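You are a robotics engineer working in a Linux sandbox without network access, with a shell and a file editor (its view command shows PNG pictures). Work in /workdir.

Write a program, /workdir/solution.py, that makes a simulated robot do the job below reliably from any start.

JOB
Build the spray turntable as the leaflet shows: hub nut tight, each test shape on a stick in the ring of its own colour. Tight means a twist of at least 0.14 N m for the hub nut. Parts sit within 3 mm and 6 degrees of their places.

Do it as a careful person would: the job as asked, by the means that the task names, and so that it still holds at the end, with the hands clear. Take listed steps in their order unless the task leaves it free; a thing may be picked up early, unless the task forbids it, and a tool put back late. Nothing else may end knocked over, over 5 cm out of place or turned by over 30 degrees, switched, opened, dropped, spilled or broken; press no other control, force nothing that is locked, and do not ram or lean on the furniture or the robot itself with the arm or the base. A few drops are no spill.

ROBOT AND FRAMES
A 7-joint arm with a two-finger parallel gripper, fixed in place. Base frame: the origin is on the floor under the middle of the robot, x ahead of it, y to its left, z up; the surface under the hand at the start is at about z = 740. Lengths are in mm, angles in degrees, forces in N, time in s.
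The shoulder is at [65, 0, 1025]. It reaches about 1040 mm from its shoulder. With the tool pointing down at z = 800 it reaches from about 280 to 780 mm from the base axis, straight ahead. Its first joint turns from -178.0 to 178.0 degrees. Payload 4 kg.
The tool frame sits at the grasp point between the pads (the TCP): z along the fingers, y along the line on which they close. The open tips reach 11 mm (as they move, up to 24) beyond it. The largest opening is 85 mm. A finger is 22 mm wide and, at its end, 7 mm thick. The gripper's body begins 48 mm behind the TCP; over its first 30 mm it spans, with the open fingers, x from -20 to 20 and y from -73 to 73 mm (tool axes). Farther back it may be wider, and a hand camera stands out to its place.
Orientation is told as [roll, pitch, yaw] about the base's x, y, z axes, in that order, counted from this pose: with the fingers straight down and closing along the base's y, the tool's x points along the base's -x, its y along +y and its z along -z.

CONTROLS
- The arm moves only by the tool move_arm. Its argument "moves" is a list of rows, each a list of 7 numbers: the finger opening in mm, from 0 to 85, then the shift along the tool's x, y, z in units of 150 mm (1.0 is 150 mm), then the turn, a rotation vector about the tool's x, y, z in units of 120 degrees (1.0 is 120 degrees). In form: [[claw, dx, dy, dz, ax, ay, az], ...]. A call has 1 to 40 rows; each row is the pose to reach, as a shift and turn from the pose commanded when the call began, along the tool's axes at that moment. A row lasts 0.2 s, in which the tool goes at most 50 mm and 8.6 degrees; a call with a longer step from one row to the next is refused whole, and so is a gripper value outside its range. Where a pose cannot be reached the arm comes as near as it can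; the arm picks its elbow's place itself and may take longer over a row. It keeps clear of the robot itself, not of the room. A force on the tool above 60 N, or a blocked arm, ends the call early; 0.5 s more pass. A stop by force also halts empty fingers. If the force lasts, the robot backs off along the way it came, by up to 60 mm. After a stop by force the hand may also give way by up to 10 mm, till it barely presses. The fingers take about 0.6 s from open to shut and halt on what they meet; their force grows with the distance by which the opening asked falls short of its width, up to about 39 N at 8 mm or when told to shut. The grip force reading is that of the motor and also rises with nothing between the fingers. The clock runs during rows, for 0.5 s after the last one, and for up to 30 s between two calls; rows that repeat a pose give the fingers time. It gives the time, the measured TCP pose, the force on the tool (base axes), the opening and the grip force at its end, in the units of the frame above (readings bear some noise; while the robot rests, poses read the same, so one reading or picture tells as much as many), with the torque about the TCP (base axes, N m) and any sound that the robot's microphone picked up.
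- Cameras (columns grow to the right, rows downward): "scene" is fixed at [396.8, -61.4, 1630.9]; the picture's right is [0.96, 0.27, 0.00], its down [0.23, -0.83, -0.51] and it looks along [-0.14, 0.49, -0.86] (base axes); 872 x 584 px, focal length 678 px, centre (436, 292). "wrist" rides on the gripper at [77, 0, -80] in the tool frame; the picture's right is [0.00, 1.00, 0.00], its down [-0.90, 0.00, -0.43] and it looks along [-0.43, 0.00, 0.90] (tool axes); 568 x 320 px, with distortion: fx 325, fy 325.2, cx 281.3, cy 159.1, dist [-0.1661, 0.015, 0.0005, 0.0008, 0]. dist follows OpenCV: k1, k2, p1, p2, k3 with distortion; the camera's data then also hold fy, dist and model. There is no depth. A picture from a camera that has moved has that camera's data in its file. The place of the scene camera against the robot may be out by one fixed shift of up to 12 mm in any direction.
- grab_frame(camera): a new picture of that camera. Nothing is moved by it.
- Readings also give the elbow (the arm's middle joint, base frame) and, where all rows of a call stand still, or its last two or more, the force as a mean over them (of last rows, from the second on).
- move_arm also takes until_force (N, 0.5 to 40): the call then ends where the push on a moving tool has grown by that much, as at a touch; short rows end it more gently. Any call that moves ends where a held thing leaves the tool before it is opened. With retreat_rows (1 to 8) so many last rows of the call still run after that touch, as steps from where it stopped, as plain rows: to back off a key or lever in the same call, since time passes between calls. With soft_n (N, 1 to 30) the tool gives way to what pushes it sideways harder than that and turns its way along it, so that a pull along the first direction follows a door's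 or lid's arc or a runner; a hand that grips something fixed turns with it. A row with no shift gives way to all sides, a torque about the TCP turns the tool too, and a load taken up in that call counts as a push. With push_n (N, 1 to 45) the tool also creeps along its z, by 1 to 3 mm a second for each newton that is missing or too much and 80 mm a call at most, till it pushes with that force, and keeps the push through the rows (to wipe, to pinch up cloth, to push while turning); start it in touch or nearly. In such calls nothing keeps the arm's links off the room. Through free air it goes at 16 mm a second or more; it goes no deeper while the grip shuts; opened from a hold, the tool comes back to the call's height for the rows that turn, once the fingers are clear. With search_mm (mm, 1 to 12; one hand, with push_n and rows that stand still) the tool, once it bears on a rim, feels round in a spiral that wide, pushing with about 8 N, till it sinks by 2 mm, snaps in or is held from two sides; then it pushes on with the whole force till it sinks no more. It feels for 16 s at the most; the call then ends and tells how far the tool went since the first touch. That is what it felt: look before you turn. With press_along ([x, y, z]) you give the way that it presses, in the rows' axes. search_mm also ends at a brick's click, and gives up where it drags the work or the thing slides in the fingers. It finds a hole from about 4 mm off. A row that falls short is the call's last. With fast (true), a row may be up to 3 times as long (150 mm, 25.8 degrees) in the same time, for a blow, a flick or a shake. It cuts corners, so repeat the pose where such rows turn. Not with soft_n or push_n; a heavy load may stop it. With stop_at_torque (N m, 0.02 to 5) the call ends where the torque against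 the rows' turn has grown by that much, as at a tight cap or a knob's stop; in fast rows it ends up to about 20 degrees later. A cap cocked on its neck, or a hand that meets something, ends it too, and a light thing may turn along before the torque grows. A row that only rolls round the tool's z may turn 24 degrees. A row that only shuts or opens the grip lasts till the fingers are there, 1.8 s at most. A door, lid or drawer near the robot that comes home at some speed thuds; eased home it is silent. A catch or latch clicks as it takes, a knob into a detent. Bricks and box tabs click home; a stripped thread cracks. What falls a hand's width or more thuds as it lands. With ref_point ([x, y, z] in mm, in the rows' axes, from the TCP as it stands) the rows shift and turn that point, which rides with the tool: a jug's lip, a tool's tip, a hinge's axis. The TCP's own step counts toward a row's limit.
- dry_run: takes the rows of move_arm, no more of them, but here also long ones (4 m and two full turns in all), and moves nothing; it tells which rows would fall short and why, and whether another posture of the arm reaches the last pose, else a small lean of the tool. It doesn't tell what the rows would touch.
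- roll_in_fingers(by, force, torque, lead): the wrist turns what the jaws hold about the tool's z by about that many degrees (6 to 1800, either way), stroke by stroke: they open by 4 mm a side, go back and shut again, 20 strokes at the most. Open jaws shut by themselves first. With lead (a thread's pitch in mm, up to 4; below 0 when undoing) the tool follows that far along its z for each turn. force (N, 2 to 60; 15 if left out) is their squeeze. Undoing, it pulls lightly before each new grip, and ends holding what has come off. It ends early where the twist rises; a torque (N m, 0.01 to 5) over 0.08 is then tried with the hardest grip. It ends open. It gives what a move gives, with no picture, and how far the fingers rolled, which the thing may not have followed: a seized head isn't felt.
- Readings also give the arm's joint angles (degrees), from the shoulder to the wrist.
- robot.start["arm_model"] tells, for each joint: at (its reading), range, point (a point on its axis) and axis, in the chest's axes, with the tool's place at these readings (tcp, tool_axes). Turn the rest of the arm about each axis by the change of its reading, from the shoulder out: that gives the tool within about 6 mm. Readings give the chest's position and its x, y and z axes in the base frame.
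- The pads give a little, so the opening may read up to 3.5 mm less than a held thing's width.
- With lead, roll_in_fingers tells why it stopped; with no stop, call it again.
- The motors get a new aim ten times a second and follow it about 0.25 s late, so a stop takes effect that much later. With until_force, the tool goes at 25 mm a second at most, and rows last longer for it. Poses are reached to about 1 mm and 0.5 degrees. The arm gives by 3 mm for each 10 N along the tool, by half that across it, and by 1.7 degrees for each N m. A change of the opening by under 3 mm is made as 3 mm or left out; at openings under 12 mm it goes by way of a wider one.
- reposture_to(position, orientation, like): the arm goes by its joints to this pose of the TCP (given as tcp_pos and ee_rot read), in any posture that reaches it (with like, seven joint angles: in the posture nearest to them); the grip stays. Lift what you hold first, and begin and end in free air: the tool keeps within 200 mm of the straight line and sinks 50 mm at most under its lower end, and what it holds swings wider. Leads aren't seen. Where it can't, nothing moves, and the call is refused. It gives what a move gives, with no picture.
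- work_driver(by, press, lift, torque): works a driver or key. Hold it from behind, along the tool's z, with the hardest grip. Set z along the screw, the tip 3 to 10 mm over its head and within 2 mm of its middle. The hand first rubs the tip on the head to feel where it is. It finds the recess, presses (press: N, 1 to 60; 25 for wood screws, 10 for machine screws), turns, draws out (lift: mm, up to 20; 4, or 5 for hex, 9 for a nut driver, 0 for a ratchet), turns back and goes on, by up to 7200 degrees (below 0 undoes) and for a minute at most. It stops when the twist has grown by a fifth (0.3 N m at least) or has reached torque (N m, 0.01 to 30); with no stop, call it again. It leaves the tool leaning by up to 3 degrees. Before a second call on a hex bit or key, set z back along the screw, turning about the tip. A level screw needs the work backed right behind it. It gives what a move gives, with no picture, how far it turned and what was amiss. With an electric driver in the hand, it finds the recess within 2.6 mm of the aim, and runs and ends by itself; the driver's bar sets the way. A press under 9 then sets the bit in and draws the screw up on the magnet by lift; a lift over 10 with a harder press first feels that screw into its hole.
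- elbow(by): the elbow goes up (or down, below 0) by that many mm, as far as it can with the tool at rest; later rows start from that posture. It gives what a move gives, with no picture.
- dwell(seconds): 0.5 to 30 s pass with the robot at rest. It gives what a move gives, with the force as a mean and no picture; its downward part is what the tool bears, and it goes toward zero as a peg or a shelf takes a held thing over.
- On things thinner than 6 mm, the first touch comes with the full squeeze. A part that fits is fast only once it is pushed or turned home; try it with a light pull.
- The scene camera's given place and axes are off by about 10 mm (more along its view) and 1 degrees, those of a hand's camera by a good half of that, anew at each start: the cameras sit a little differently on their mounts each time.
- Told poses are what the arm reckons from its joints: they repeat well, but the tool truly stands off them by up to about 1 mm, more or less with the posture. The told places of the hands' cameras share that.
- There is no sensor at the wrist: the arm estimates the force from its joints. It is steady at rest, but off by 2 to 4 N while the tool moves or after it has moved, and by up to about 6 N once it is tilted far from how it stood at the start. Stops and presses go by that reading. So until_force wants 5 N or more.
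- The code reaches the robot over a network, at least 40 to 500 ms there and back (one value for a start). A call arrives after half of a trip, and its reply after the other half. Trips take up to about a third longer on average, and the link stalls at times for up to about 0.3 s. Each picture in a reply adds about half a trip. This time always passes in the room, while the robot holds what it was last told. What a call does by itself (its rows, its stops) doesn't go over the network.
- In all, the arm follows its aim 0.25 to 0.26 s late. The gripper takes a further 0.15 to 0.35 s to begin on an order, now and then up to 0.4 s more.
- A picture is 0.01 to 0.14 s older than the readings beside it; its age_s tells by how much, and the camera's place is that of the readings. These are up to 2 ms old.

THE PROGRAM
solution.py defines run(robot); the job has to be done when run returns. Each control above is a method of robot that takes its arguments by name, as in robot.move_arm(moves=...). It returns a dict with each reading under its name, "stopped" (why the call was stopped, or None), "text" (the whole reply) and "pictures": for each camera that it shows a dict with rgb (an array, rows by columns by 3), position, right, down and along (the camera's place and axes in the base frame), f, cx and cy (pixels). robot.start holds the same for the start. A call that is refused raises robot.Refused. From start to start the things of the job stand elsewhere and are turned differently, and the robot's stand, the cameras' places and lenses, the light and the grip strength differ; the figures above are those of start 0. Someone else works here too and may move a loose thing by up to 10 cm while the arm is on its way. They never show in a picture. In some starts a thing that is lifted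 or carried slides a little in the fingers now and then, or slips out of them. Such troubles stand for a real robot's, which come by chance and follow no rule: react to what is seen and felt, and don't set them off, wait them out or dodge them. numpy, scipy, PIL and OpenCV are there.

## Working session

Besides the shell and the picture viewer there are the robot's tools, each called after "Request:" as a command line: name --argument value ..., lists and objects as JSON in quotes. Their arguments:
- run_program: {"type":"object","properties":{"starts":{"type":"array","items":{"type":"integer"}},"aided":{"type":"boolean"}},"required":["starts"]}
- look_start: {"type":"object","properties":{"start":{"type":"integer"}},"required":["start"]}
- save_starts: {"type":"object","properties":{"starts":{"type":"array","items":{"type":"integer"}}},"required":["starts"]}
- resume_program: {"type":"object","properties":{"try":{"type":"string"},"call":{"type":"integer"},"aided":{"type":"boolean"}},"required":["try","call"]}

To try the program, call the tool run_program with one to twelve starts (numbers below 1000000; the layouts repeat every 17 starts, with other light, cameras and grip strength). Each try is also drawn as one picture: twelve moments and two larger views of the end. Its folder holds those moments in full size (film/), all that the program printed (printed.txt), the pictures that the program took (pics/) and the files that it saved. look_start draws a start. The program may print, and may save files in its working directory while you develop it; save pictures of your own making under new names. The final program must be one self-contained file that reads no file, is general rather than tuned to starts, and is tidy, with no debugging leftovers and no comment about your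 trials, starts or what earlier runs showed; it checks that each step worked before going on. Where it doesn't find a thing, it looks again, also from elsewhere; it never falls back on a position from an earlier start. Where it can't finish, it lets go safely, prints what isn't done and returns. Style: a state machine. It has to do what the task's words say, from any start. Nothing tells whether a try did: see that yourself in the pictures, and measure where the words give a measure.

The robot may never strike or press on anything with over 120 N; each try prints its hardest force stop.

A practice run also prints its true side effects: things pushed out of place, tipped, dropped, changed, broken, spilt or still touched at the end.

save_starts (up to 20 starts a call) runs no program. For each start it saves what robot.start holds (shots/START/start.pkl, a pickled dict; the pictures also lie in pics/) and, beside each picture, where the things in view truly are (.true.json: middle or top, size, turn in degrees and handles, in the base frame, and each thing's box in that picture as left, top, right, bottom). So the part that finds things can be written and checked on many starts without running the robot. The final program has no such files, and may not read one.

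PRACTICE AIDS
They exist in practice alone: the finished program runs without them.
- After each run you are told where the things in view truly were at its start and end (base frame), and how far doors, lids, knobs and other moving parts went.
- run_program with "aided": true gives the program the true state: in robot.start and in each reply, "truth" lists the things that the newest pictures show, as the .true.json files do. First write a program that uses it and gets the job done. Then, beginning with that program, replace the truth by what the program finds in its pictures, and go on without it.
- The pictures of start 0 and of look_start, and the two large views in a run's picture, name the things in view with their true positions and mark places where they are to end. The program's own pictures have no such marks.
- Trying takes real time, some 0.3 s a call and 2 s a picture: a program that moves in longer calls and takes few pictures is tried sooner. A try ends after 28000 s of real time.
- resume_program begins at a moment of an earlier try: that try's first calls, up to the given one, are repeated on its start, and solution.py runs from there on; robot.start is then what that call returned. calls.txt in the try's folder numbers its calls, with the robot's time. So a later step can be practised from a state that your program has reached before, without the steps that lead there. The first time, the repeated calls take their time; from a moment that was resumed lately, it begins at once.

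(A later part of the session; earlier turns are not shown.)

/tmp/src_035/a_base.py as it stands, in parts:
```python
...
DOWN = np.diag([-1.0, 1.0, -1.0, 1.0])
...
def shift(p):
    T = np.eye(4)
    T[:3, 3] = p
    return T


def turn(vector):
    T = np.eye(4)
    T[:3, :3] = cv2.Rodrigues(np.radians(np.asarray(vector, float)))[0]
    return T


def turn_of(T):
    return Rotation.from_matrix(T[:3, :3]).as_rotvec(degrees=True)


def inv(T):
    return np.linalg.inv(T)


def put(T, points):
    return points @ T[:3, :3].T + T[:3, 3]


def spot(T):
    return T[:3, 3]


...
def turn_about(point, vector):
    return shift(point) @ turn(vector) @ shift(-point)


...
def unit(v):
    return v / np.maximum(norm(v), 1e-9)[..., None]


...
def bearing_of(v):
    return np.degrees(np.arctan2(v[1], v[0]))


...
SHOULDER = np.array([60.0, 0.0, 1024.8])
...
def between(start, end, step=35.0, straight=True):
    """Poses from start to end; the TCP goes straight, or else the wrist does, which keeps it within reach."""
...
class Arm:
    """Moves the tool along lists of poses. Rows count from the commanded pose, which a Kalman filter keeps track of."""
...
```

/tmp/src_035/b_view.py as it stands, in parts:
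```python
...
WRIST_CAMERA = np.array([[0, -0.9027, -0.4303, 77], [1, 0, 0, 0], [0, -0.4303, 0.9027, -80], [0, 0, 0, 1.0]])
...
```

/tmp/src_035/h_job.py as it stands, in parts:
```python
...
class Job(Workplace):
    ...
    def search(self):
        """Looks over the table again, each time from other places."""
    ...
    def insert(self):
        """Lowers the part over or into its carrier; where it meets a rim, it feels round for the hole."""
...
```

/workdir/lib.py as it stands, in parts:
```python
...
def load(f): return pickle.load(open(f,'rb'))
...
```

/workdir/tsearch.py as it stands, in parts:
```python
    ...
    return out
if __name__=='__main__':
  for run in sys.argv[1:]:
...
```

```bash
cd /workdir; cat dev.py; ls runs | tail -20; ls runs/036_start0; grep -n "STOP" runs/036_start0/log.txt | head -50 | cut -c1-330
```

```text
import pickle as _pickle, time as _time, traceback as _tb
np.set_printoptions(precision=1, suppress=True, linewidth=200)
_D = dict(truth=[], n=0, views=[], t0=_time.time())
_NAMES = {'thrust bearing': 'thrust bearing', 'platter': 'platter', 'washer': 'washer', 'hub nut': 'hub nut', 'foot': 'turntable foot'}
def dev_log(*a):
    with open('log.txt', 'a') as f: print(*a, file=f)
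def dev_state(job, state):
    dev_log('[%.0f] %s %s  (view %d)' % (job.arm.reply['t'], state.__name__.upper(), job.part.name if job.part else '', _D['n']))
    _D['job'] = job
    if '_DROPS' in globals(): _DROPS(job, state.__name__)
    if state.__name__ in ('choose', 'search', 'carry', 'insert'):
        with open('states.pkl', 'ab') as f: _pickle.dump((_D['calls'], state.__name__, dev_pack(job)), f)
_KINDS = dict(foot=FOOT, bearing=BEARING, platter=PLATTER, washer=WASHER, nut=NUT, stick=STICK, **SHAPES)
def dev_pack(job):
    import zlib
    idx = lambda p: None if p is None else job.parts.index(p)
    plain = {k: v for k, v in vars(job).items() if v is None or isinstance(v, (bool, int, float, np.ndarray))}
    plain['clutter'] = None if job.clutter is None else np.int16(job.clutter)
    d = dict(plain=plain, parts=[{k: v for k, v in vars(p).items() if k != 'kind'} for p in job.parts + [job.foot]], part=idx(job.part), load=idx(job.load),
             cam=(job.wrist.error, job.wrist.gains), arm=(job.arm.aim, job.arm.doubt, job.arm.opening),
             plan=None if job.plan is None or job.part is None or not any(g is job.plan.grip for g in job.part.kind.grips) else ([g is job.plan.grip for g in job.part.kind.grips].index(True), job.plan.held, job.plan.goal))
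    return zlib.compress(_pickle.dumps(d))
def dev_unpack(job, blob):
    import zlib
    d = _pickle.loads(zlib.decompress(blob)); vars(job).update(d['plain']); job.clutter = np.float64(job.clutter)
    for p, v in zip(job.parts + [job.foot], d['parts']): vars(p).update(v)
    job.part, job.load = (None if d[k] is None else job.parts[d[k]] for k in ('part', 'load'))
    job.wrist.error, job.wrist.gains = d['cam']
    if d['arm']: job.arm.aim, job.arm.doubt, job.arm.opening = d['arm']
    if d['plan']: job.plan = Plan(job.part.kind.grips[d['plan'][0]], *d['plan'][1:])
class _Counted:
    def __init__(s, robot): s._r = robot; s.start = robot.start; s.Refused = robot.Refused; _D['calls'] = 0
    def __getattr__(s, name):
        def call(**k):
            if name == 'move_arm' and _D.pop('drop', None):
                rows = k['moves']; cut = _D['rng'].integers(1, max(2, len(rows) - 2)); w = rows[0][0]
                rows = [[min(85., w + 24) if i >= cut - 1 else w] + r[1:] for i, r in enumerate(rows[:cut + 1])]
                s._r.move_arm(moves=rows); r = s._r.move_arm(moves=[[w] + [0.] * 6] * 4); _D['calls'] += 2
                dev_log('  DROP at row', cut, 'of', len(k['moves']), r['tcp_pos'])
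                return dict(r, stopped='the held thing left the tool')
            r = getattr(s._r, name)(**k); _D['calls'] += 1
            if 'joint angles' in r:
                with open('joints.txt', 'a') as f: print(_D['calls'], name, *r['joint angles'], file=f)
            if r.get('sound') or 'sound' in r.get('text', ''): dev_log('  sound', [l for l in r['text'].split('\n') if 'sound' in l])
            return r
        return call
def dev_view(view, reply):
    view.index = _D['n']; _D['n'] += 1; view.truth = reply.get('truth')
    with open('views.pkl', 'ab') as f:
        _pickle.dump(dict(cam=view.camera.name, pic={k: v for k, v in reply['pictures'][view.camera.name].items() if k != 'rgb'}, png=cv2.imencode('.png', view.raw)[1], tool=view.tool, width=view.width, truth=view.truth, error=view.camera.error, gains=view.camera.gains), f)
def _truth(part, view, pose):
    if not view.truth: return ''
    name = _NAMES.get(part.name, 'holding stick' if part.kind is STICK else 'test shape'); c = put(pose, part.kind.middle)
    ts = [t for t in view.truth if t['name'] == name]
    if not ts: return 'no truth'
    t = min(ts, key=lambda t: norm(np.array(t['centre']) - c))
    return 'err %s tilt %s yaw %s' % (c - t['centre'], t['tilt'], t['yaw'])
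def dev_measure(job, part, views, pose, scores):
    dev_log('  measure', part.name, put(pose, part.kind.middle), 'tilt %.1f yaw %.1f' % (tilt_of(pose), bearing_of(pose[:2, 0])), ' '.join('%.2f' % s for s in scores), _truth(part, views[-1], pose))
    with open('fits.pkl', 'ab') as f: _pickle.dump(('measure', part.name, [v.index for v in views], pose), f)
def dev_hand(job, view):
    kind = job.load.kind; T = view.tool @ job.held
    ray = unit(put(T, kind.middle) - spot(view.pose)); y = view.tool[:3,1]; up = unit(np.cross(y, ray))
    P = fit(kind, [view], T, (6, 0.3, 0.7, 0, 0, 3*(kind is PLATTER)), (16, 10, 6, 3, 2, 2), np.c_[up, y, ray])
    dev_log('  hand sag %.1f ag %.2f>%.2f w %.1f' % ((put(P, kind.middle) - put(T, kind.middle)) @ up, agreement(kind, [view], T), agreement(kind, [view], P), view.width), _truth(job.load, view, T), 'mine %.0f' % tilt_of(T))
    with open('fits.pkl', 'ab') as f: _pickle.dump(('held', job.load.name, [view.index], T), f)
    with open('fits.pkl', 'ab') as f: _pickle.dump(('hand', job.load.name, [view.index], P), f)
def dev_plan(job):
    p = job.plan; a, b = job.part.pose @ inv(p.held), p.goal @ inv(p.held)
    dev_log('  plan', 'seat' if job.seating else 'stage %s tilt %.0f' % (spot(p.goal), tilt_of(p.goal)), 'w', p.grip.width, 'lean %.0f > %.0f' % (180 - tilt_of(a), 180 - tilt_of(b)), 'hold', put(p.held, p.grip.hold) - (tip_reach(p.grip.width) - 8) * Z)
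def dev_stock(job, views):
    dev_log('  stock', 'cam', job.wrist.error, 'foot', spot(job.foot.pose), 'leaflet', None if job.leaflet is None else spot(inv(job.board) @ job.leaflet), 'missing', [p.name for p in job.parts if p.pose is None])
    G = level_grid(job.board, (-750, -250), (750, 400), 0, 2)
    cv2.imwrite('relief.png', np.uint8(np.clip((job.relief(3).under(G.reshape(-1, 3)).reshape(G.shape[:2]) - 740) * 2.5, 0, 255))[::-1])
_run = run
def run(robot):
    try:
        _run(_Counted(robot))
    except Exception:
        dev_log(_tb.format_exc()); print(_tb.format_exc()[-600:])
    dev_log('real %.0f s' % (_time.time() - _D['t0']))
def dev_resume(job, state):
    if '_RESUME' not in globals(): return state
    dev_unpack(job, _RESUME[1]); return getattr(job, _RESUME[0])
031_start1
031_start10
031_start13
031_start14
031_start2
031_start6
031_start7
031_start8
032_start14
033_start14
034_start14
035_start14
036_start0
036_start11
036_start12
036_start3
036_start4
036_start5
036_start6
036_start9
calls.txt
film
film.png
fits.pkl
joints.txt
log.txt
printed.txt
relief.png
solution.py
states.pkl
views.pkl
47:  STOP stopped in row 6: the arm was blocked (arm near the robot's body); the commanded pose is now the measured one ['joint angles: [95.9, 20.3, 28.3, 113.5, -22.1, 30.7, -67.4]'] to [-43.4 575.  846.6] (array([ 3.6, -4.5,  0. ]), np.float64(-124.49503225108901))
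56:  STOP stopped in row 15: the arm was blocked (arm near the robot's body); the commanded pose is now the measured one ['joint angles: [105.4, 37.9, 2.1, 96.4, 9.5, 31.5, 12.6]'] to [-31.8 547.8 838.6] (array([18.6,  3.1,  0. ]), np.float64(-129.9468992596914))
67:  STOP stopped in row 22: the arm was blocked (arm near the robot's body); the commanded pose is now the measured one ['joint angles: [103.7, 36.4, 3.8, 100.4, 0.7, 25.9, -19.9]'] to [-31.8 548.1 839. ] (array([18.6,  3.1,  0. ]), np.float64(-129.95649146994043))
76:  STOP stopped in row 14: the arm was blocked (arm near the robot's body); the commanded pose is now the measured one ['joint angles: [105.3, 37.9, 1.7, 96.6, 10.4, 31.4, 16.9]'] to [-31.7 547.7 838.6] (array([18.6,  3.1,  0. ]), np.float64(-129.9539520512999))
85:  STOP stopped in row 15: the arm was blocked (arm near the robot's body); the commanded pose is now the measured one ['joint angles: [105.2, 38.0, 2.0, 96.4, 9.5, 31.5, 14.7]'] to [-31.8 547.9 838.3] (array([18.6,  3.1,  0. ]), np.float64(-129.94902095149865))
89:  STOP stopped in row 5: the arm was blocked (arm near the robot's body); the commanded pose is now the measured one ['joint angles: [101.7, 35.5, -4.0, 93.2, 15.9, 37.9, 4.3]'] to [  -2.8  721.6 1030.7] (array([ 18., -18.,   0.]), np.float64(-134.99466693436094))
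98:  STOP stopped in row 14: the arm was blocked (arm near the robot's body); the commanded pose is now the measured one ['joint angles: [106.1, 38.3, 2.9, 97.2, 9.5, 30.3, 19.3]'] to [-31.7 545.4 832.6] (array([18.6,  3.1,  0. ]), np.float64(-129.9296982460815))
103:  STOP stopped in row 13: the arm was blocked (arm near the robot's body); the commanded pose is now the measured one ['joint angles: [81.0, 16.1, -30.3, 122.3, 54.9, 41.8, 18.4]'] to [ 62.7 416.1 932.3] (array([ 23.5, -20.2,   0. ]), np.float64(-4.334193092354269))
114:  STOP stopped in row 25: the arm was blocked (arm near the robot's body); the commanded pose is now the measured one ['joint angles: [103.5, 35.9, 5.4, 101.9, -7.1, 24.0, -37.2]'] to [-31.7 548.2 839.2] (array([18.6,  3.1,  0. ]), np.float64(-129.9645224733918))
118:  STOP stopped in row 3: the arm was blocked (arm near the robot's body); the commanded pose is now the measured one ['joint angles: [99.7, 32.9, -0.2, 102.0, 1.1, 26.6, -44.3]'] to [-71.7 832.7 998.2] (array([ 39.4, -18. ,   0. ]), np.float64(-144.17111558509015))
121:  STOP stopped in row 1: the arm was blocked (arm near the robot's body); the commanded pose is now the measured one ['joint angles: [99.7, 32.9, -0.2, 102.0, 1.1, 26.6, -44.3]'] to [-31.3 533.3 886.1] (array([18.2,  2.7,  0. ]), np.float64(-123.70273762304917))
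123:  STOP stopped in row 3: the arm was blocked (arm near the robot's body); the commanded pose is now the measured one ['joint angles: [99.7, 32.9, -0.2, 102.0, 1.1, 26.6, -44.3]'] to [ -16.1  757.9 1019.8] (array([ 28.9, -18.5,   0. ]), np.float64(-139.20681035362637))
126:  STOP stopped in row 1: the arm was blocked (arm near the robot's body); the commanded pose is now the measured one ['joint angles: [99.7, 32.9, -0.2, 102.0, 1.1, 26.6, -44.3]'] to [-31.3 533.3 886.1] (array([18.2,  2.7,  0. ]), np.float64(-123.70273762304917))
128:  STOP stopped in row 3: the arm was blocked (arm near the robot's body); the commanded pose is now the measured one ['joint angles: [99.7, 32.9, -0.2, 102.0, 1.1, 26.6, -44.3]'] to [  -2.7  721.6 1030.7] (array([ 18., -18.,   0.]), np.float64(-134.98751148705816))
137:  STOP stopped in row 1: the arm was blocked (arm near the robot's body); the commanded pose is now the measured one ['joint angles: [103.8, 36.2, 6.7, 103.5, -11.5, 21.8, -38.8]'] to [-23.1 542.7 834.5] (array([20.4,  6.9,  0. ]), np.float64(-180.37078599421176))
146:  STOP stopped in row 19: the arm was blocked (arm near the robot's body); the commanded pose is now the measured one ['joint angles: [104.2, 37.0, 2.8, 98.7, 4.8, 28.0, -7.2]'] to [-31.9 547.9 838.4] (array([18.6,  3.1,  0. ]), np.float64(-129.94246662219575))
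150:  STOP stopped in row 3: the arm was blocked (arm near the robot's body); the commanded pose is now the measured one ['joint angles: [101.0, 34.2, -2.3, 98.7, 10.4, 31.3, -11.9]'] to [  -2.7  721.6 1030.7] (array([ 18., -18.,   0.]), np.float64(-134.9931487117526))
153:  STOP stopped in row 1: the arm was blocked (arm near the robot's body); the commanded pose is now the measured one ['joint angles: [101.0, 34.2, -2.3, 98.7, 10.4, 31.3, -11.9]'] to [-40.6 536.6 886.9] (array([16.8, -0.4,  0. ]), np.float64(-81.04958598301843))
155:  STOP stopped in row 3: the arm was blocked (arm near the robot's body); the commanded pose is now the measured one ['joint angles: [101.0, 34.2, -2.3, 98.7, 10.4, 31.3, -11.9]'] to [-71.7 832.7 998.2] (array([ 39.4, -18. ,   0. ]), np.float64(-144.17743075577422))
158:  STOP stopped in row 1: the arm was blocked (arm near the robot's body); the commanded pose is now the measured one ['joint angles: [101.0, 34.2, -2.3, 98.7, 10.4, 31.3, -11.9]'] to [-40.6 536.6 886.9] (array([16.7, -0.4,  0. ]), np.float64(-81.04682356707396))
160:  STOP stopped in row 3: the arm was blocked (arm near the robot's body); the commanded pose is now the measured one ['joint angles: [101.0, 34.2, -2.3, 98.7, 10.4, 31.3, -11.9]'] to [ -16.1  757.9 1019.8] (array([ 28.9, -18.5,   0. ]), np.float64(-139.21288209013946))
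171:  STOP stopped in row 19: the arm was blocked (arm near the robot's body); the commanded pose is now the measured one ['joint angles: [104.3, 37.0, 3.0, 98.8, 4.8, 28.0, -7.5]'] to [-31.9 548.2 838.9] (array([18.6,  3.1,  0. ]), np.float64(-129.94983199801715))
180:  STOP stopped in row 18: the arm was blocked (arm near the robot's body); the commanded pose is now the measured one ['joint angles: [105.4, 37.6, 3.7, 99.0, 5.0, 27.8, -1.6]'] to [-31.7 545.5 832.7] (array([18.6,  3.1,  0. ]), np.float64(-129.92755248430484))
183:  STOP stopped in row 2: the arm was blocked (arm near the robot's body); the commanded pose is now the measured one ['joint angles: [102.6, 37.6, -0.7, 98.8, 10.8, 28.1, -6.7]'] to [-42.1 541.4 856.6] (array([16.4, -1.1,  0. ]), np.float64(-74.74908178762577))
190:  STOP stopped in row 23: the arm was blocked (arm near the robot's body); the commanded pose is now the measured one ['joint angles: [103.9, 36.3, 4.7, 101.2, -2.3, 24.7, -27.1]'] to [-31.9 547.8 838.2] (array([18.6,  3.1,  0. ]), np.float64(-129.9385316096364))
197:  STOP stopped in row 12: the arm was blocked (arm near the robot's body); the commanded pose is now the measured one ['joint angles: [81.6, 15.6, -28.4, 121.9, 52.9, 41.1, 19.1]'] to [ 62.6 416.4 932.3] (array([ 23.5, -20.2,   0. ]), np.float64(-4.309856827153666))
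201:  STOP stopped in row 4: the arm was blocked (arm near the robot's body); the commanded pose is now the measured one ['joint angles: [80.7, 12.4, -30.7, 120.6, 47.9, 44.1, 23.2]'] to [-71.7 832.6 998.2] (array([ 39.4, -18. ,   0. ]), np.float64(-144.16611094503293))
212:  STOP stopped in row 20: the arm was blocked (arm near the robot's body); the commanded pose is now the measured one ['joint angles: [104.3, 36.8, 3.5, 99.4, 3.3, 27.2, -12.1]'] to [-31.8 547.9 838.6] (array([18.6,  3.1,  0. ]), np.float64(-129.95301113702726))
223:  STOP stopped in row 21: the arm was blocked (arm near the robot's body); the commanded pose is now the measured one ['joint angles: [103.9, 36.7, 3.6, 99.6, 1.7, 26.8, -16.5]'] to [-31.7 548.1 839.4] (array([18.6,  3.1,  0. ]), np.float64(-129.9607551483648))
227:  STOP stopped in row 3: the arm was blocked (arm near the robot's body); the commanded pose is now the measured one ['joint angles: [99.9, 33.8, -2.8, 99.6, 9.3, 30.0, -23.0]'] to [-71.8 832.6 998.2] (array([ 39.4, -18. ,   0. ]), np.float64(-144.16306707848324))
231:  STOP stopped in row 3: the arm was blocked (arm near the robot's body); the commanded pose is now the measured one ['joint angles: [97.7, 31.1, -6.2, 99.5, 11.9, 33.2, -25.1]'] to [ -16.2  757.9 1019.8] (array([ 28.9, -18.5,   0. ]), np.float64(-139.19865029929005))
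235:  STOP stopped in row 3: the arm was blocked (arm near the robot's body); the commanded pose is now the measured one ['joint angles: [97.2, 28.3, -7.0, 99.1, 11.3, 36.4, -24.6]'] to [  -2.8  721.5 1030.7] (array([ 18., -18.,   0.]), np.float64(-134.9791872417253))
238:  STOP stopped in row 1: the arm was blocked (arm near the robot's body); the commanded pose is now the measured one ['joint angles: [97.2, 28.2, -7.0, 99.1, 11.4, 36.5, -24.7]'] to [-36.6 521.3 934.5] (array([17.2,  0.4,  0. ]), np.float64(-93.57447249875473))
240:  STOP stopped in row 3: the arm was blocked (arm near the robot's body); the commanded pose is now the measured one ['joint angles: [97.2, 28.3, -7.0, 99.1, 11.4, 36.4, -24.7]'] to [-71.8 832.6 998.2] (array([ 39.4, -18. ,   0. ]), np.float64(-144.16306707848324))
243:  STOP stopped in row 1: the arm was blocked (arm near the robot's body); the commanded pose is now the measured one ['joint angles: [97.1, 28.2, -7.1, 99.1, 11.4, 36.5, -24.7]'] to [-36.6 521.3 934.6] (array([17.2,  0.4,  0. ]), np.float64(-93.57447249875473))
245:  STOP stopped in row 3: the arm was blocked (arm near the robot's body); the commanded pose is now the measured one ['joint angles: [97.1, 28.3, -7.1, 99.1, 11.4, 36.4, -24.7]'] to [ -16.2  757.9 1019.8] (array([ 28.9, -18.5,   0. ]), np.float64(-139.19865029929005))
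248:  STOP stopped in row 1: the arm was blocked (arm near the robot's body); the commanded pose is now the measured one ['joint angles: [97.1, 28.2, -7.1, 99.1, 11.5, 36.5, -24.7]'] to [-36.6 521.4 934.6] (array([17.2,  0.4,  0. ]), np.float64(-93.57447249875474))
258:  STOP stopped in row 24: the arm was blocked (arm near the robot's body); the commanded pose is now the measured one ['joint angles: [103.5, 36.1, 4.9, 101.3, -4.0, 24.7, -31.1]'] to [-31.8 548.2 839.1] (array([18.6,  3.1,  0. ]), np.float64(-129.95065502132854))
267:  STOP stopped in row 17: the arm was blocked (arm near the robot's body); the commanded pose is now the measured one ['joint angles: [104.5, 37.5, 2.2, 97.5, 7.5, 29.9, 3.0]'] to [-31.8 547.7 838.7] (array([18.6,  3.1,  0. ]), np.float64(-129.945947864471))
272:  STOP stopped in row 3: the arm was blocked (arm near the robot's body); the commanded pose is now the measured one ['joint angles: [82.8, 17.1, -31.4, 123.2, 58.9, 42.9, 18.4]'] to [ 43.  534.2 931.2] (array([  6.4, -31.9,   0. ]), np.float64(-47.87204632219273))
```

```bash
cd /workdir; cat lib.py; head -c 1500 runs/036_start0/joints.txt; python - <<'E'
import pickle
s=pickle.load(open('shots/0/start.pkl','rb'))
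print(s['arm_model'])
print(s['text'])
E
```

```text
import glob,pickle,json,sys,time
exec(compile(''.join(open(f).read() for f in sorted(glob.glob('/workdir/src/[a-y]_*.py'))),'main','exec'))
np.set_printoptions(precision=2,suppress=True,linewidth=200)
def load(f): return pickle.load(open(f,'rb'))
FOOT_AT={0:(218,501,-45),1:(147,571,-45),2:(608,300,-90),3:(324,536,-45),4:(608,350,-90),5:(253,536,-45),6:(359,571,-45),7:(289,571,-45),8:(147,571,-45),9:(289,501,-45),10:(324,536,-45),11:(508,350,-90),12:(608,300,-90),13:(324,536,-45),14:(253,536,-45),15:(253,536,-45),16:(182,536,-45)}
def truth0(s): return json.load(open(f'/workdir/shots/{s}/pics/000_scene.true.json'))['things']
def session(s,run=None):
    f=sorted(glob.glob(f'/workdir/runs/{run or "*"}_start{s}/log.pkl'))[0 if run is None else -1]; L=load(f); cams={n:Camera(n) for n in('scene','wrist')}
    for l in L:
        l['pic']['rgb']=cv2.imdecode(l['pic']['rgb'],1); l['view']=View(cams[l['cam']],l['pic'],l['tool'],l['width'])
    return L,cams
def mont(out,ims,cols,scale=1):
    ims=[np.clip(i,0,255).astype(np.uint8) for i in ims]; ims=[np.dstack([i]*3) if i.ndim==2 else i for i in ims]
    ims=[cv2.resize(i,None,fx=scale,fy=scale,interpolation=cv2.INTER_CUBIC if scale>1 else cv2.INTER_AREA) for i in ims]
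    h=max(i.shape[0] for i in ims);w=max(i.shape[1] for i in ims); M=np.zeros(((len(ims)+cols-1)//cols*h,cols*w,3),np.uint8)
    for k,i in enumerate(ims): M[k//cols*h:k//cols*h+i.shape[0],k%cols*w:k%cols*w+i.shape[1]]=i
    cv2.imwrite(out,M[...,::-1])
def prep(s,run='016'):
    L,c=session(s,run); hi=[l['view'] for l in L if l['tag']=='high'][0]; board=board_frame([hi],find_foot(hi)); learn_colours(hi,board)
    for l in L: l['view'].refresh()
    cal=[l['view'] for l in L if l['tag'] in('cal','high','survey')]; foot=calibrate(cal,shift(spot(board)))
    for l in L: l['view'].refresh()
    return L,c,board,foot,cal
def draw(view,T,kind,zoom=3,half=50,reach=2.5):
    c=view.pixels(put(T,kind.points.mean(0))); o=np.round(c-half); M=np.float32([[zoom,0,-o[0]*zoom],[0,zoom,-o[1]*zoom]])
    im=cv2.warpAffine(np.clip(view.rgb,0,255),M,(int(2*half*zoom),)*2,flags=cv2.INTER_CUBIC).clip(0,255).astype(np.uint8).copy()
    if reach:
      for ch,pts,px,n in outline(view,T,kind,3):
        for p in px: cv2.circle(im,tuple(np.int32(np.round((p-o)*zoom))),1,(255,0,255),-1)
    return im
def stream(f):
    out=[]
    with open(f,'rb') as h:
        while True:
            try: out.append(pickle.load(h))
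            except EOFError: return out
def runviews(run,idx=None):
    R=stream(f'/workdir/runs/{run}/views.pkl'); cam=Camera('wrist',R[-1]['error'],R[-1]['gains']); V={}
    for i,r in enumerate(R):
        if idx is None or i in idx:
            V[i]=View(cam if r['cam']=='wrist' else Camera('scene'),dict(r['pic'],rgb=cv2.imdecode(r['png'],1)),r['tool'],r['width']); V[i].truth=r['truth']
    return V
KINDS={'foot':FOOT,'thrust bearing':BEARING,'platter':PLATTER,'washer':WASHER,'hub nut':NUT,**{f'{c} shape':SHAPES[c] for c in RINGS},**{f'stick for the {c} ring':STICK for c in RINGS}}
2 move_arm 93.3 9.8 9.7 102.6 18.8 48.7 -48.7
4 move_arm 70.1 41.9 -4.8 63.7 3.3 74.0 -1.7
6 move_arm 60.3 42.3 -25.1 79.9 18.2 62.0 64.1
8 move_arm 23.2 50.2 -45.2 79.0 -2.3 64.6 96.5
10 elbow 38.1 43.0 -15.0 79.8 -26.0 68.9 114.6
11 move_arm 114.6 43.1 35.3 85.2 7.2 58.8 -83.8
12 move_arm 114.0 43.6 27.8 80.7 17.5 66.5 -107.3
14 move_arm 76.3 39.3 9.7 81.3 -6.3 59.7 -72.8
16 move_arm 108.9 51.0 11.0 41.9 17.3 64.0 -67.1
18 move_arm 92.0 34.3 6.5 67.1 14.9 60.2 -47.2
20 move_arm 64.5 16.7 4.3 95.2 7.5 43.7 -19.6
22 move_arm 28.6 17.8 4.9 93.6 -14.6 45.7 29.2
24 move_arm 22.1 12.1 6.7 97.4 -13.3 60.3 33.6
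26 move_arm 59.8 11.0 -10.4 99.0 12.3 59.1 -28.4
28 move_arm 90.6 21.5 -19.1 89.7 33.8 61.9 -76.7
30 move_arm 101.5 42.0 -18.6 55.7 32.3 68.1 -81.6
32 move_arm 70.2 48.8 -35.1 80.3 32.7 55.5 -23.7
34 elbow 86.1 43.6 -5.0 81.2 5.0 50.1 -3.8
35 move_arm 82.5 38.5 -19.1 100.1 40.6 32.7 58.2
37 move_arm 87.2 36.8 3.2 100.0 -14.5 27.8 -31.2
38 move_arm 89.2 37.4 11.5 99.1 -31.7 33.0 -64.3
40 move_arm 89.2 37.4 11.5 99.1 -31.7 33.0 -64.3
41 move_arm 87.9 49.3 -1.3 74.6 1.0 56.2 -6.1
43 move_arm 87.8 53.1 -1.4 76.0 1.3 50.9 -6.3
44 move_arm 87.8 53.0 -1.4 75.9 1.2 51.1 -6.2
45 move_arm 87.8 51.0 -1.5 75.1 1.3 53.9 -6.4
46 move_arm 72.6 39.3 0.5 85.1 -0.5 55.7 3.1
48 move_arm 72.6 39.3 0.5 85.1 -0.5 55.7 3.1
49 move_arm 72.4 45.7 0.1 88.7 -0.2 45.6 2.8
50 move_arm 72.4 45.7 0.1 88.7 -0.2 45.6 2.8
51 move_arm 72.4 45.7 0.1 88.7 -0.2 45.6 2.8
52 move_arm 72.4 44.8 0.1 88.4 -0.2 46.8 2{'at': [94.38, 18.89, -3.24, 92.71, 1.15, 68.38, 82.15], 'range': [[-175.0, 175.0], [-126.0, 126.0], [-175.0, 175.0], [2.0, 145.0], [-175.0, 175.0], [-117.0, 117.0], [-175.0, 175.0]], 'point': [[60.0, 0.0, -128.4], [65.4, 0.4, 0.0], [66.5, 68.8, 199.1], [55.0, 135.9, 398.2], [22.2, 327.1, 321.7], [8.5, 424.6, 282.8], [8.4, 424.8, 115.3]], 'axis': [[0.0, 0.0, 1.0], [-0.9971, -0.0764, 0.0], [0.0247, -0.3228, -0.9462], [-0.9914, -0.1296, 0.0183], [0.1272, -0.9213, 0.3676], [-0.9906, -0.1369, -0.0005], [-0.0003, -0.001, 1.0]], 'slides': [False, False, False, False, False, False, False], 'tcp': [8.4, 424.9, -26.7], 'tool_axes': [[-1.0, -0.0004, -0.0003], [-0.0004, 1.0, 0.001], [0.0003, 0.001, -1.0]]}
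t: 0.0
tcp_pos: [8.2, 424.9, 998.1]
ee_rot: [0.1, 0.0, 0.0]
wrist_force: [0.0, 0.0, 0.0]
torque: [0.0, 0.0, 0.0]
width: 85.1
grasp_force: 0.0
joint angles: [94.4, 18.9, -3.2, 92.7, 1.2, 68.4, 82.2]
elbow: [55.0, 136.0, 1423.0]
chest position: [0.2, -0.1, 1024.8]
chest axes: [[1.0, 0.0, 0.0], [0.0, 1.0, 0.0], [0.0, 0.0, 1.0]]
```

```bash
cd /workdir; cat > /tmp/fk.py <<'E'
import sys; sys.path.insert(0,'/workdir')
from lib import *
import re
S=load('/workdir/shots/0/start.pkl'); M=S['arm_model']; CH=np.array(S['chest position'])
def fk(q):
    T=np.eye(4); pts=[]
    for a,p,ax,v in zip(M['at'],M['point'],M['axis'],q):
        pts.append(put(T,np.array(p))+CH)
        T=T@turn_about(np.array(p),unit(np.array(ax))*(v-a))
    tool=shift(CH)@T@shift(M['tcp']); R=np.eye(4); R[:3,:3]=np.array(M['tool_axes']).T
    return np.array(pts),tool@R
if __name__=='__main__':
    seen=set()
    for l in open('/workdir/runs/036_start0/log.txt'):
        if "robot's body" in l and 'STOP' in l:
            q=eval(re.search(r'joint angles: (\[.*?\])',l).group(1))
            if tuple(np.round(q)) in seen: continue
            seen.add(tuple(np.round(q)))
            P,T=fk(q); print(np.round(q), 'elbow',P[3].round(), 'wrist',P[5].round(),'tcp',spot(T).round(),'cam',spot(T@WRIST_CAMERA).round())
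E
python /tmp/fk.py; cat shots/0/pics/000_scene.true.json | python -c "
import json,sys
for t in json.load(sys.stdin)['things']: print(t['name'],t.get('centre'),t.get('size'))"
```

```text
[ 96.  20.  28. 114. -22.  31. -67.] elbow [  51.  149. 1418.] wrist [ 161.  358. 1212.] tcp [186. 458. 920.] cam [255. 414. 996.]
[105.  38.   2.  96.  10.  32.  13.] elbow [  -3.  251. 1357.] wrist [ -58.  469. 1137.] tcp [-45. 552. 839.] cam [-92. 592. 932.]
[104.  36.   4. 100.   1.  26. -20.] elbow [   6.  244. 1363.] wrist [ -31.  456. 1134.] tcp [-35. 550. 839.] cam [-23. 598. 938.]
[105.  38.   2.  97.  10.  31.  17.] elbow [  -3.  251. 1357.] wrist [ -59.  468. 1136.] tcp [-45. 551. 839.] cam [-98. 587. 929.]
[105.  38.   2.  96.  10.  32.  15.] elbow [  -3.  251. 1356.] wrist [ -57.  469. 1136.] tcp [-43. 552. 838.] cam [-93. 591. 930.]
[102.  36.  -4.  93.  16.  38.   4.] elbow [  16.  240. 1368.] wrist [ -61.  473. 1172.] tcp [-43. 558. 875.] cam [-87. 600. 967.]
[106.  38.   3.  97.  10.  30.  19.] elbow [  -7.  252. 1355.] wrist [ -59.  466. 1131.] tcp [-44. 550. 833.] cam [-99. 585. 923.]
[ 81.  16. -30. 122.  55.  42.  18.] elbow [  84.  111. 1430.] wrist [ -27.  301. 1206.] tcp [ 71. 416. 936.] cam [-27. 404. 987.]
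[104.  36.   5. 102.  -7.  24. -37.] elbow [   8.  242. 1365.] wrist [ -20.  452. 1133.] tcp [-35. 548. 839.] cam [ 12. 585. 933.]
[100.  33.  -0. 102.   1.  27. -44.] elbow [  27.  226. 1378.] wrist [ -18.  444. 1156.] tcp [-33. 541. 863.] cam [ 14. 578. 957.]
[104.  36.   7. 104. -12.  22. -39.] elbow [   6.  243. 1364.] wrist [ -14.  446. 1125.] tcp [-31. 546. 832.] cam [ 23. 577. 924.]
[104.  37.   3.  99.   5.  28.  -7.] elbow [   3.  247. 1361.] wrist [ -42.  462. 1136.] tcp [-40. 552. 840.] cam [-53. 601. 938.]
[101.  34.  -2.  99.  10.  31. -12.] elbow [  20.  233. 1373.] wrist [ -42.  455. 1159.] tcp [-40. 544. 863.] cam [-53. 594. 961.]
[104.  37.   3.  99.   5.  28.  -8.] elbow [   3.  247. 1361.] wrist [ -42.  462. 1135.] tcp [-39. 551. 839.] cam [-51. 601. 938.]
[105.  38.   4.  99.   5.  28.  -2.] elbow [  -3.  249. 1358.] wrist [ -47.  461. 1130.] tcp [-42. 548. 833.] cam [-64. 597. 930.]
[103.  38.  -1.  99.  11.  28.  -7.] elbow [   9.  252. 1358.] wrist [ -48.  461. 1131.] tcp [-43. 549. 834.] cam [-65. 597. 931.]
[104.  36.   5. 101.  -2.  25. -27.] elbow [   6.  243. 1364.] wrist [ -27.  454. 1132.] tcp [-35. 549. 838.] cam [ -8. 594. 936.]
[ 82.  16. -28. 122.  53.  41.  19.] elbow [  82.  108. 1431.] wrist [ -23.  304. 1208.] tcp [ 74. 417. 937.] cam [-23. 408. 990.]
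[ 81.  12. -31. 121.  48.  44.  23.] elbow [  80.   85. 1436.] wrist [ -31.  295. 1231.] tcp [ 66. 409. 960.] cam [ -31.  399. 1012.]
[104.  37.   4.  99.   3.  27. -12.] elbow [   3.  246. 1361.] wrist [ -39.  459. 1135.] tcp [-38. 550. 839.] cam [-41. 600. 938.]
[104.  37.   4. 100.   2.  27. -16.] elbow [   5.  246. 1362.] wrist [ -35.  459. 1135.] tcp [-37. 551. 839.] cam [-31. 601. 938.]
[100.  34.  -3. 100.   9.  30. -23.] elbow [  25.  231. 1375.] wrist [ -35.  452. 1159.] tcp [-38. 543. 863.] cam [-32. 593. 963.]
[ 98.  31.  -6. 100.  12.  33. -25.] elbow [  37.  215. 1385.] wrist [ -35.  444. 1182.] tcp [-37. 536. 886.] cam [-32. 586. 986.]
[ 97.  28.  -7.  99.  11.  36. -25.] elbow [  41.  198. 1396.] wrist [ -34.  437. 1206.] tcp [-37. 529. 911.] cam [ -31.  578. 1010.]
[ 97.  28.  -7.  99.  12.  36. -25.] elbow [  41.  197. 1396.] wrist [ -34.  437. 1207.] tcp [-36. 529. 911.] cam [ -31.  578. 1011.]
[104.  36.   5. 101.  -4.  25. -31.] elbow [   7.  243. 1364.] wrist [ -23.  454. 1133.] tcp [-33. 549. 839.] cam [  2. 591. 936.]
[104.  38.   2.  98.   8.  30.   3.] elbow [   1.  249. 1358.] wrist [ -49.  466. 1136.] tcp [-41. 552. 839.] cam [-72. 598. 935.]
[ 83.  17. -31. 123.  59.  43.  18.] elbow [  82.  119. 1428.] wrist [ -40.  296. 1198.] tcp [ 62. 417. 932.] cam [-37. 396. 978.]
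thrust bearing [72.0, 580.0, 752.0] [42.0, 42.0, 12.0]
platter [20.0, 799.0, 764.0] [180.0, 180.0, 36.0]
washer [-39.0, 576.0, 755.0] [32.0, 32.0, 3.0]
holding stick [407.0, 425.0, 785.0] [12.0, 12.0, 79.0]
test shape [521.0, 214.0, 763.0] [68.0, 34.0, 34.0]
holding stick [446.0, 386.0, 785.0] [12.0, 12.0, 79.0]
test shape [410.0, 225.0, 763.0] [68.0, 34.0, 34.0]
holding stick [485.0, 347.0, 785.0] [12.0, 12.0, 79.0]
test shape [438.0, 175.0, 763.0] [68.0, 34.0, 34.0]
holding stick [524.0, 308.0, 785.0] [12.0, 12.0, 79.0]
test shape [453.0, 467.0, 763.0] [68.0, 34.0, 34.0]
hub nut [117.0, 655.0, 754.0] [32.0, 32.0, 17.0]
turntable foot [218.0, 501.0, 786.0] [140.0, 140.0, 80.0]
turntable board [211.0, 494.0, 750.0] [840.0, 350.0, 20.0]
```

View /workdir/runs/036_start0/film.png

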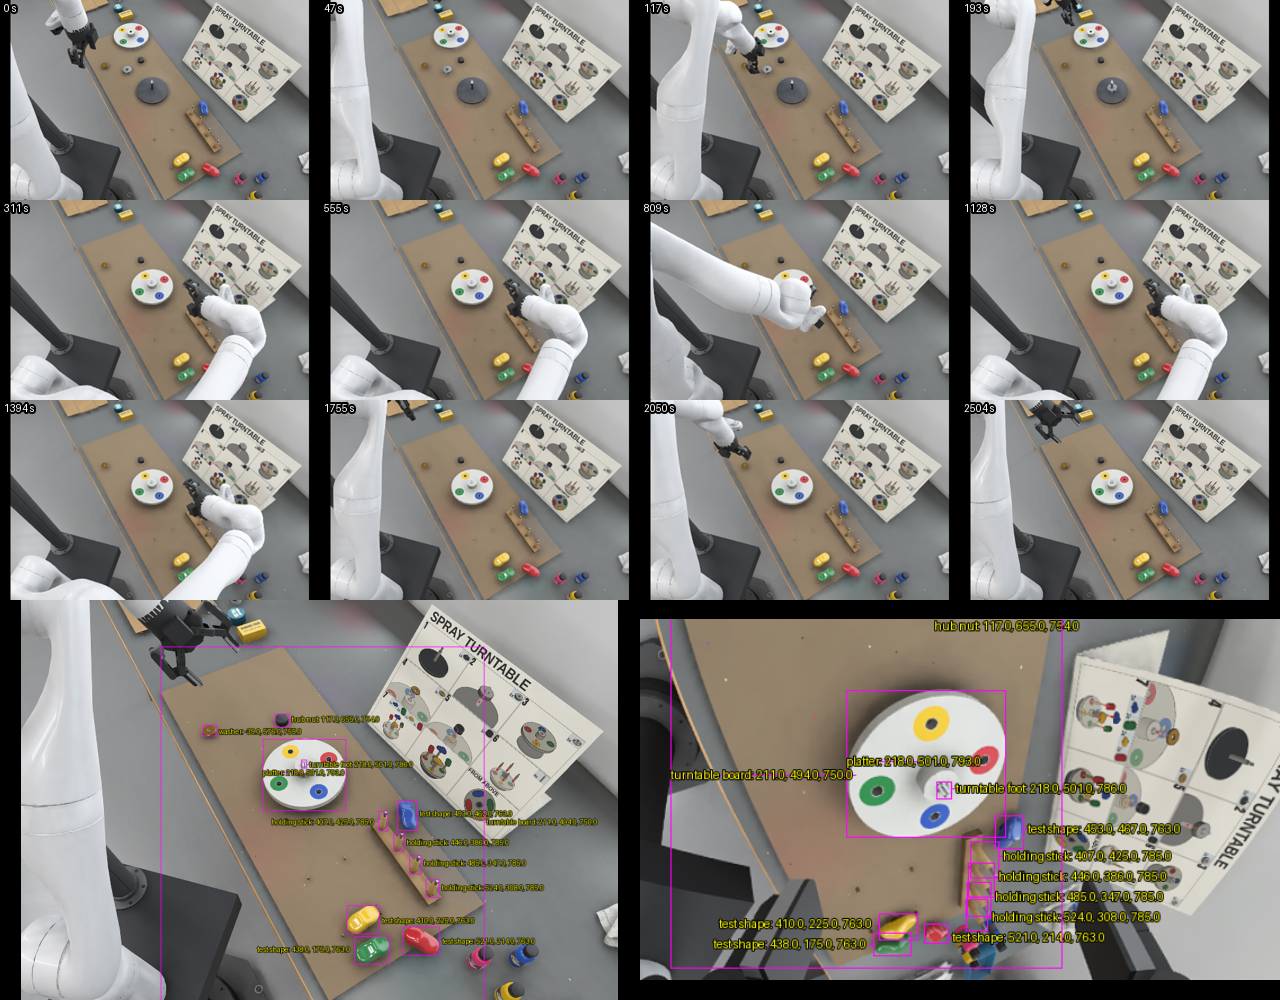

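```bash
cd /workdir; cat > /tmp/probe.py <<'E'

def run(robot):
    arm = Arm(robot)
    def rows(poses):
        return [[85.0] + [float(v) for v in (*spot(inv(arm.aim) @ T) / 150, *turn_of(inv(arm.aim) @ T) / 120)] for T in poses]
    out = open('log.txt', 'w')
    r = robot.dry_run(moves=rows([shift((-35, 550, 839)) @ turn(-130 * Z) @ DOWN]))
    print(r, file=out)
    for z in (800, 900, 1000):
        print('z', z, file=out)
        for y in range(700, 199, -100):
            line = ''
            for x in range(-300, 301, 75):
                p = np.array([x, y, z])
                T = shift(p) @ turn((bearing_of(p - SHOULDER) - 180) * Z) @ DOWN
                try: t = robot.dry_run(moves=rows(between(arm.aim, T, 100)[::2] + [T]))['text']
                except robot.Refused as e: t = 'REF ' + str(e)
                line += ' B' if 'body' in t else ' r' if 'REF' in t else ' x' if 'short' in t and 'no row' not in t.lower() else ' .'
                if 'body' in t: last = t
            print(y, line, file=out)
    print(t, file=out); print(globals().get('last'), locals().get('last'), file=out)
E
cat src/a_base.py /tmp/probe.py | grep -v '#DEV' > solution.py; grep -n "dry_run" -r /workdir/*.py /tmp/*.py | head; sed -n 30,60p runs/036_start0/log.txt | cut -c1-250; sed -n 55,90p runs/036_start0/joints.txt
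```

```text
/workdir/solution.py:272:    r = robot.dry_run(moves=rows([shift((-35, 550, 839)) @ turn(-130 * Z) @ DOWN]))
/workdir/solution.py:281:                try: t = robot.dry_run(moves=rows(between(arm.aim, T, 100)[::2] + [T]))['text']
/tmp/probe.py:7:    r = robot.dry_run(moves=rows([shift((-35, 550, 839)) @ turn(-130 * Z) @ DOWN]))
/tmp/probe.py:16:                try: t = robot.dry_run(moves=rows(between(arm.aim, T, 100)[::2] + [T]))['text']
[199] PICK platter  (view 26)
  elbow [58.1, 55.0, -39.3, 74.9, -0.8, 31.7, 124.9] > [68.7, 49.7, -16.6, 75.5, -33.5, 35.7, 147.5] 2.200000000000017 [-0.1  0.   0.2] None
  measure platter [ 19.5 799.1 764.8] tilt 0.1 yaw -156.5 0.98 0.97 1.00 0.96 err [-0.5  0.1  0.8] tilt 0 yaw -157.0
  width 38.4
[217] CARRY platter  (view 27)
  hand sag -0.3 ag 0.69>0.91 w 38.4 err [-0.1  0.7 -0.1] tilt 0 yaw -180.0 mine 0
  carrier 0.00 0
[222] INSERT platter  (view 28)
  insert [0. 0. 0.] left 0.0 [0.5, -1.2, -0.8] [0.2 0.1 0.3]
[229] RELEASE platter  (view 28)
[236] INSPECT platter  (view 28)
  elbow [92.2, 34.9, 39.6, 82.7, -29.1, 66.5, 23.0] > [78.7, 31.7, 16.1, 82.0, -14.5, 62.4, 11.7] 2.4000000000000057 [0.3 0.1 0.5] None
  measure platter [217.9 501.1 793.6] tilt 2.0 yaw -179.5 0.99 0.98 0.97 err [-0.1  0.1  0.6] tilt 2 yaw -180.0
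  seat platter True [0.2 0.1 0.6] [   3.2    0.2 -179.5]
[258] CHOOSE platter  (view 31)
[258] EXAMINE washer  (view 31)
  elbow [93.5, 17.1, 36.1, 116.5, -33.1, 31.6, -62.9] > [93.5, 17.1, 36.1, 116.5, -33.1, 31.6, -62.9] 2.1000000000000227 [ 0.   0.  -0.1] None
  STOP stopped in row 6: the arm was blocked (arm near the robot's body); the commanded pose is now the measured one ['joint angles: [95.9, 20.3, 28.3, 113.5, -22.1, 30.7, -67.4]'] to [-43.4 575.  846.6] (array([ 3.6, -4.5,  0. ]), np.float64(-124.49
TROUBLE the arm was stopped on its way
[263] RECOVER washer  (view 31)
[266] SEARCH washer  (view 31)
  elbow [-7.8, 67.3, -71.6, 86.1, 14.0, 55.8, 0.9] > [13.9, 46.4, -19.7, 86.9, -38.8, 64.6, 42.3] 3.6000000000000227 [0.3 0.4 0. ] None
  stock cam [ 1.6 -3.6 -0.3 -0.4  0.5 -0.2] foot [218.  501.2 746. ] leaflet [110.6 251.1  -6. ] missing []
[337] CHOOSE washer  (view 43)
[337] EXAMINE washer  (view 43)
  elbow [83.6, 48.0, -42.5, 89.5, 55.1, 55.1, 47.7] > [100.6, 40.9, -11.8, 90.3, 29.0, 42.9, 65.9] 2.6999999999999886 [-0.3  0.1  0.2] None
  STOP stopped in row 15: the arm was blocked (arm near the robot's body); the commanded pose is now the measured one ['joint angles: [105.4, 37.9, 2.1, 96.4, 9.5, 31.5, 12.6]'] to [-31.8 547.8 838.6] (array([18.6,  3.1,  0. ]), np.float64(-129.94689
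TROUBLE the arm was stopped on its way
[383] RECOVER washer  (view 45)
[387] SEARCH washer  (view 45)
  elbow [78.7, 17.1, -40.0, 99.4, 39.4, 64.4, -88.6] > [78.7, 17.1, -40.0, 99.4, 39.4, 64.4, -88.6] 1.6000000000000227 [ 0.   0.  -0.1] None
83 move_arm 94.7 33.3 33.5 107.2 -36.8 33.9 36.1
84 move_arm 92.2 34.9 39.6 82.7 -29.1 66.5 23.0
86 elbow 78.7 31.7 16.1 82.0 -14.5 62.4 11.7
87 move_arm 86.1 26.6 -1.0 94.2 16.8 53.2 70.8
89 move_arm 92.9 18.5 27.4 112.2 -16.3 32.8 -33.5
90 move_arm 93.5 17.1 36.1 116.5 -33.1 31.6 -62.9
92 elbow 93.5 17.1 36.1 116.5 -33.1 31.6 -62.9
93 move_arm 95.9 20.3 28.3 113.5 -22.1 30.7 -67.4
94 move_arm 95.7 20.2 28.2 113.6 -22.3 30.8 -67.2
95 move_arm 97.9 17.0 30.3 112.8 -18.9 34.3 -70.3
96 move_arm 97.9 17.1 30.3 112.8 -18.9 34.3 -70.3
97 move_arm 106.0 49.5 1.8 44.5 26.1 64.1 -71.7
99 move_arm 87.2 33.3 -2.6 68.9 21.7 60.6 -52.2
101 move_arm 57.5 15.8 -4.5 96.8 11.9 43.5 -23.5
103 move_arm 19.6 17.3 -5.8 94.6 -9.9 44.6 25.7
105 move_arm 11.8 11.6 -4.1 98.3 -11.0 59.7 32.1
107 move_arm 54.4 10.2 -16.2 100.4 13.2 58.9 -29.4
109 move_arm 90.7 20.5 -19.4 91.4 34.0 61.4 -77.8
111 move_arm 100.5 41.3 -20.8 57.5 33.9 67.9 -83.3
113 move_arm -7.8 67.3 -71.6 86.1 14.0 55.8 0.9
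115 elbow 13.9 46.4 -19.7 86.9 -38.8 64.6 42.3
116 move_arm 32.2 14.5 -4.2 123.9 -48.4 35.0 -27.8
118 move_arm 63.2 14.6 -25.8 105.5 17.5 52.9 16.4
119 move_arm 81.0 17.7 -34.3 123.2 60.2 44.3 16.9
121 move_arm 96.2 41.3 -23.9 81.4 48.7 76.6 -2.7
123 move_arm 80.5 47.9 -31.8 79.5 25.5 53.9 -17.9
125 move_arm 83.6 48.0 -42.5 89.5 55.1 55.1 47.7
127 elbow 100.6 40.9 -11.8 90.3 29.0 42.9 65.9
128 move_arm 105.4 37.9 2.1 96.4 9.5 31.5 12.6
129 move_arm 105.4 37.9 2.1 96.4 9.5 31.5 12.6
130 move_arm 101.1 35.3 -5.1 96.2 16.5 35.1 6.7
131 move_arm 101.1 35.4 -5.1 96.2 16.5 35.2 6.7
132 move_arm 107.8 52.2 14.5 33.1 9.5 80.7 -55.8
134 move_arm 93.4 25.3 3.6 82.3 20.0 55.6 -54.5
136 move_arm 71.3 10.0 4.6 104.4 12.7 42.4 -29.7
138 move_arm 42.1 7.4 10.4 107.7 -10.6 40.6 19.5
```

Request:
run_program --starts '[0]' --aided true

```text
start 0: the program ran to its end; ended at 49 s after 163 calls; force stops 0; side effects: none; picture: runs/037_start0/film.png
truly, at the start (base frame, mm): thrust bearing middle [72.0, 580.0, 752.0], turned 160.0 degrees; platter middle [20.0, 799.0, 764.0], turned -157.0 degrees; washer middle [-39.0, 576.0, 755.0], turned -45.0 degrees; holding stick middle [407.0, 425.0, 785.0], turned -45.0 degrees; test shape middle [521.0, 214.0, 763.0], turned -15.0 degrees; holding stick middle [446.0, 386.0, 785.0], turned -45.0 degrees; test shape middle [410.0, 225.0, 763.0], turned 50.0 degrees; holding stick middle [485.0, 347.0, 785.0], turned -45.0 degrees; test shape middle [438.0, 175.0, 763.0], turned -139.0 degrees; holding stick middle [524.0, 308.0, 785.0], turned -45.0 degrees; test shape middle [453.0, 467.0, 763.0], turned -67.0 degrees; hub nut middle [117.0, 655.0, 754.0], turned -51.0 degrees; turntable foot middle [218.0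, 501.0, 786.0], turned -45.0 degrees; turntable board middle [211.0, 494.0, 750.0], turned -45.0 degrees
truly, at the end (base frame, mm): thrust bearing middle [72.0, 580.0, 752.0], turned 160.0 degrees; platter middle [20.0, 799.0, 764.0], turned -157.0 degrees; washer middle [-39.0, 576.0, 755.0], turned -45.0 degrees; holding stick middle [407.0, 425.0, 785.0], turned -45.0 degrees; test shape middle [521.0, 214.0, 763.0], turned -15.0 degrees; holding stick middle [446.0, 386.0, 785.0], turned -45.0 degrees; test shape middle [410.0, 225.0, 763.0], turned 50.0 degrees; holding stick middle [485.0, 347.0, 785.0], turned -45.0 degrees; test shape middle [438.0, 175.0, 763.0], turned -139.0 degrees; holding stick middle [524.0, 308.0, 785.0], turned -45.0 degrees; test shape middle [453.0, 467.0, 763.0], turned -67.0 degrees; hub nut middle [117.0, 655.0, 754.0], turned -51.0 degrees; turntable foot middle [218.0, 501.0, 786.0], turned -45.0 degrees; turntable board middle [211.0, 494.0, 750.0], turned -45.0 degrees
```

```bash
cd /workdir; cat runs/037_start0/log.txt | cut -c1-700; grep -n "^ *\(128\|129\|130\|93\)\b" runs/036_start0/calls.txt | cut -c1-600; head -5 runs/036_start0/calls.txt | cut -c1-400
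```

```text
{'stopped': None, 'text': 'every row is in reach', 'every row is in reach': '', 'truth': [{'name': 'thrust bearing', 'centre': [72.0, 580.0, 752.0], 'size': [42.0, 42.0, 12.0], 'yaw': 160.0, 'tilt': 0, 'foot_top_z': [746.0, 758.0]}, {'name': 'platter', 'centre': [20.0, 799.0, 764.0], 'size': [180.0, 180.0, 36.0], 'yaw': -157.0, 'tilt': 0, 'foot_top_z': [746.0, 782.0]}, {'name': 'washer', 'centre': [-39.0, 576.0, 755.0], 'size': [32.0, 32.0, 3.0], 'yaw': -45.0, 'tilt': 0, 'foot_top_z': [754.0, 757.0]}, {'name': 'holding stick', 'centre': [407.0, 425.0, 785.0], 'size': [12.0, 12.0, 79.0], 'yaw': -45.0, 'tilt': 0, 'foot_top_z': [746.0, 825.0]}, {'name': 'test shape', 'centre': [521.0, 214.0, 76
z 800
700  B B . . . . . . x
600  . . . . . . . . .
500  . . . . . . . . .
400  . . . . . . . . .
300  . . . . . . . . .
200  . . B B B x . . .
z 900
700  B B x . . . . x x
600  B . . . . . . . .
500  . . . . . . . . .
400  . . . . . . . . .
300  . . . . . . . . .
200  . . B B B . . . .
z 1000
700  B B x x x x x x x
600  B . . . . . . . .
500  . . . . . . . . .
400  . . . . . . . . .
300  . . . . . . . . .
200  . . B B B . . . .
every row is in reach
None would fall short: row 5, 6, 7 (row 5: the arm would meet the robot's body; short by 8.0 mm and 2.0 degrees; no clear posture reaches the last pose from here)
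93:93 263.0 s move_arm
128:128 383.1 s move_arm
129:129 385.0 s move_arm
130:130 386.6 s move_arm
1 0.2 s grab_frame
2 7.1 s move_arm
3 7.4 s grab_frame
4 12.2 s move_arm
5 12.5 s grab_frame
```

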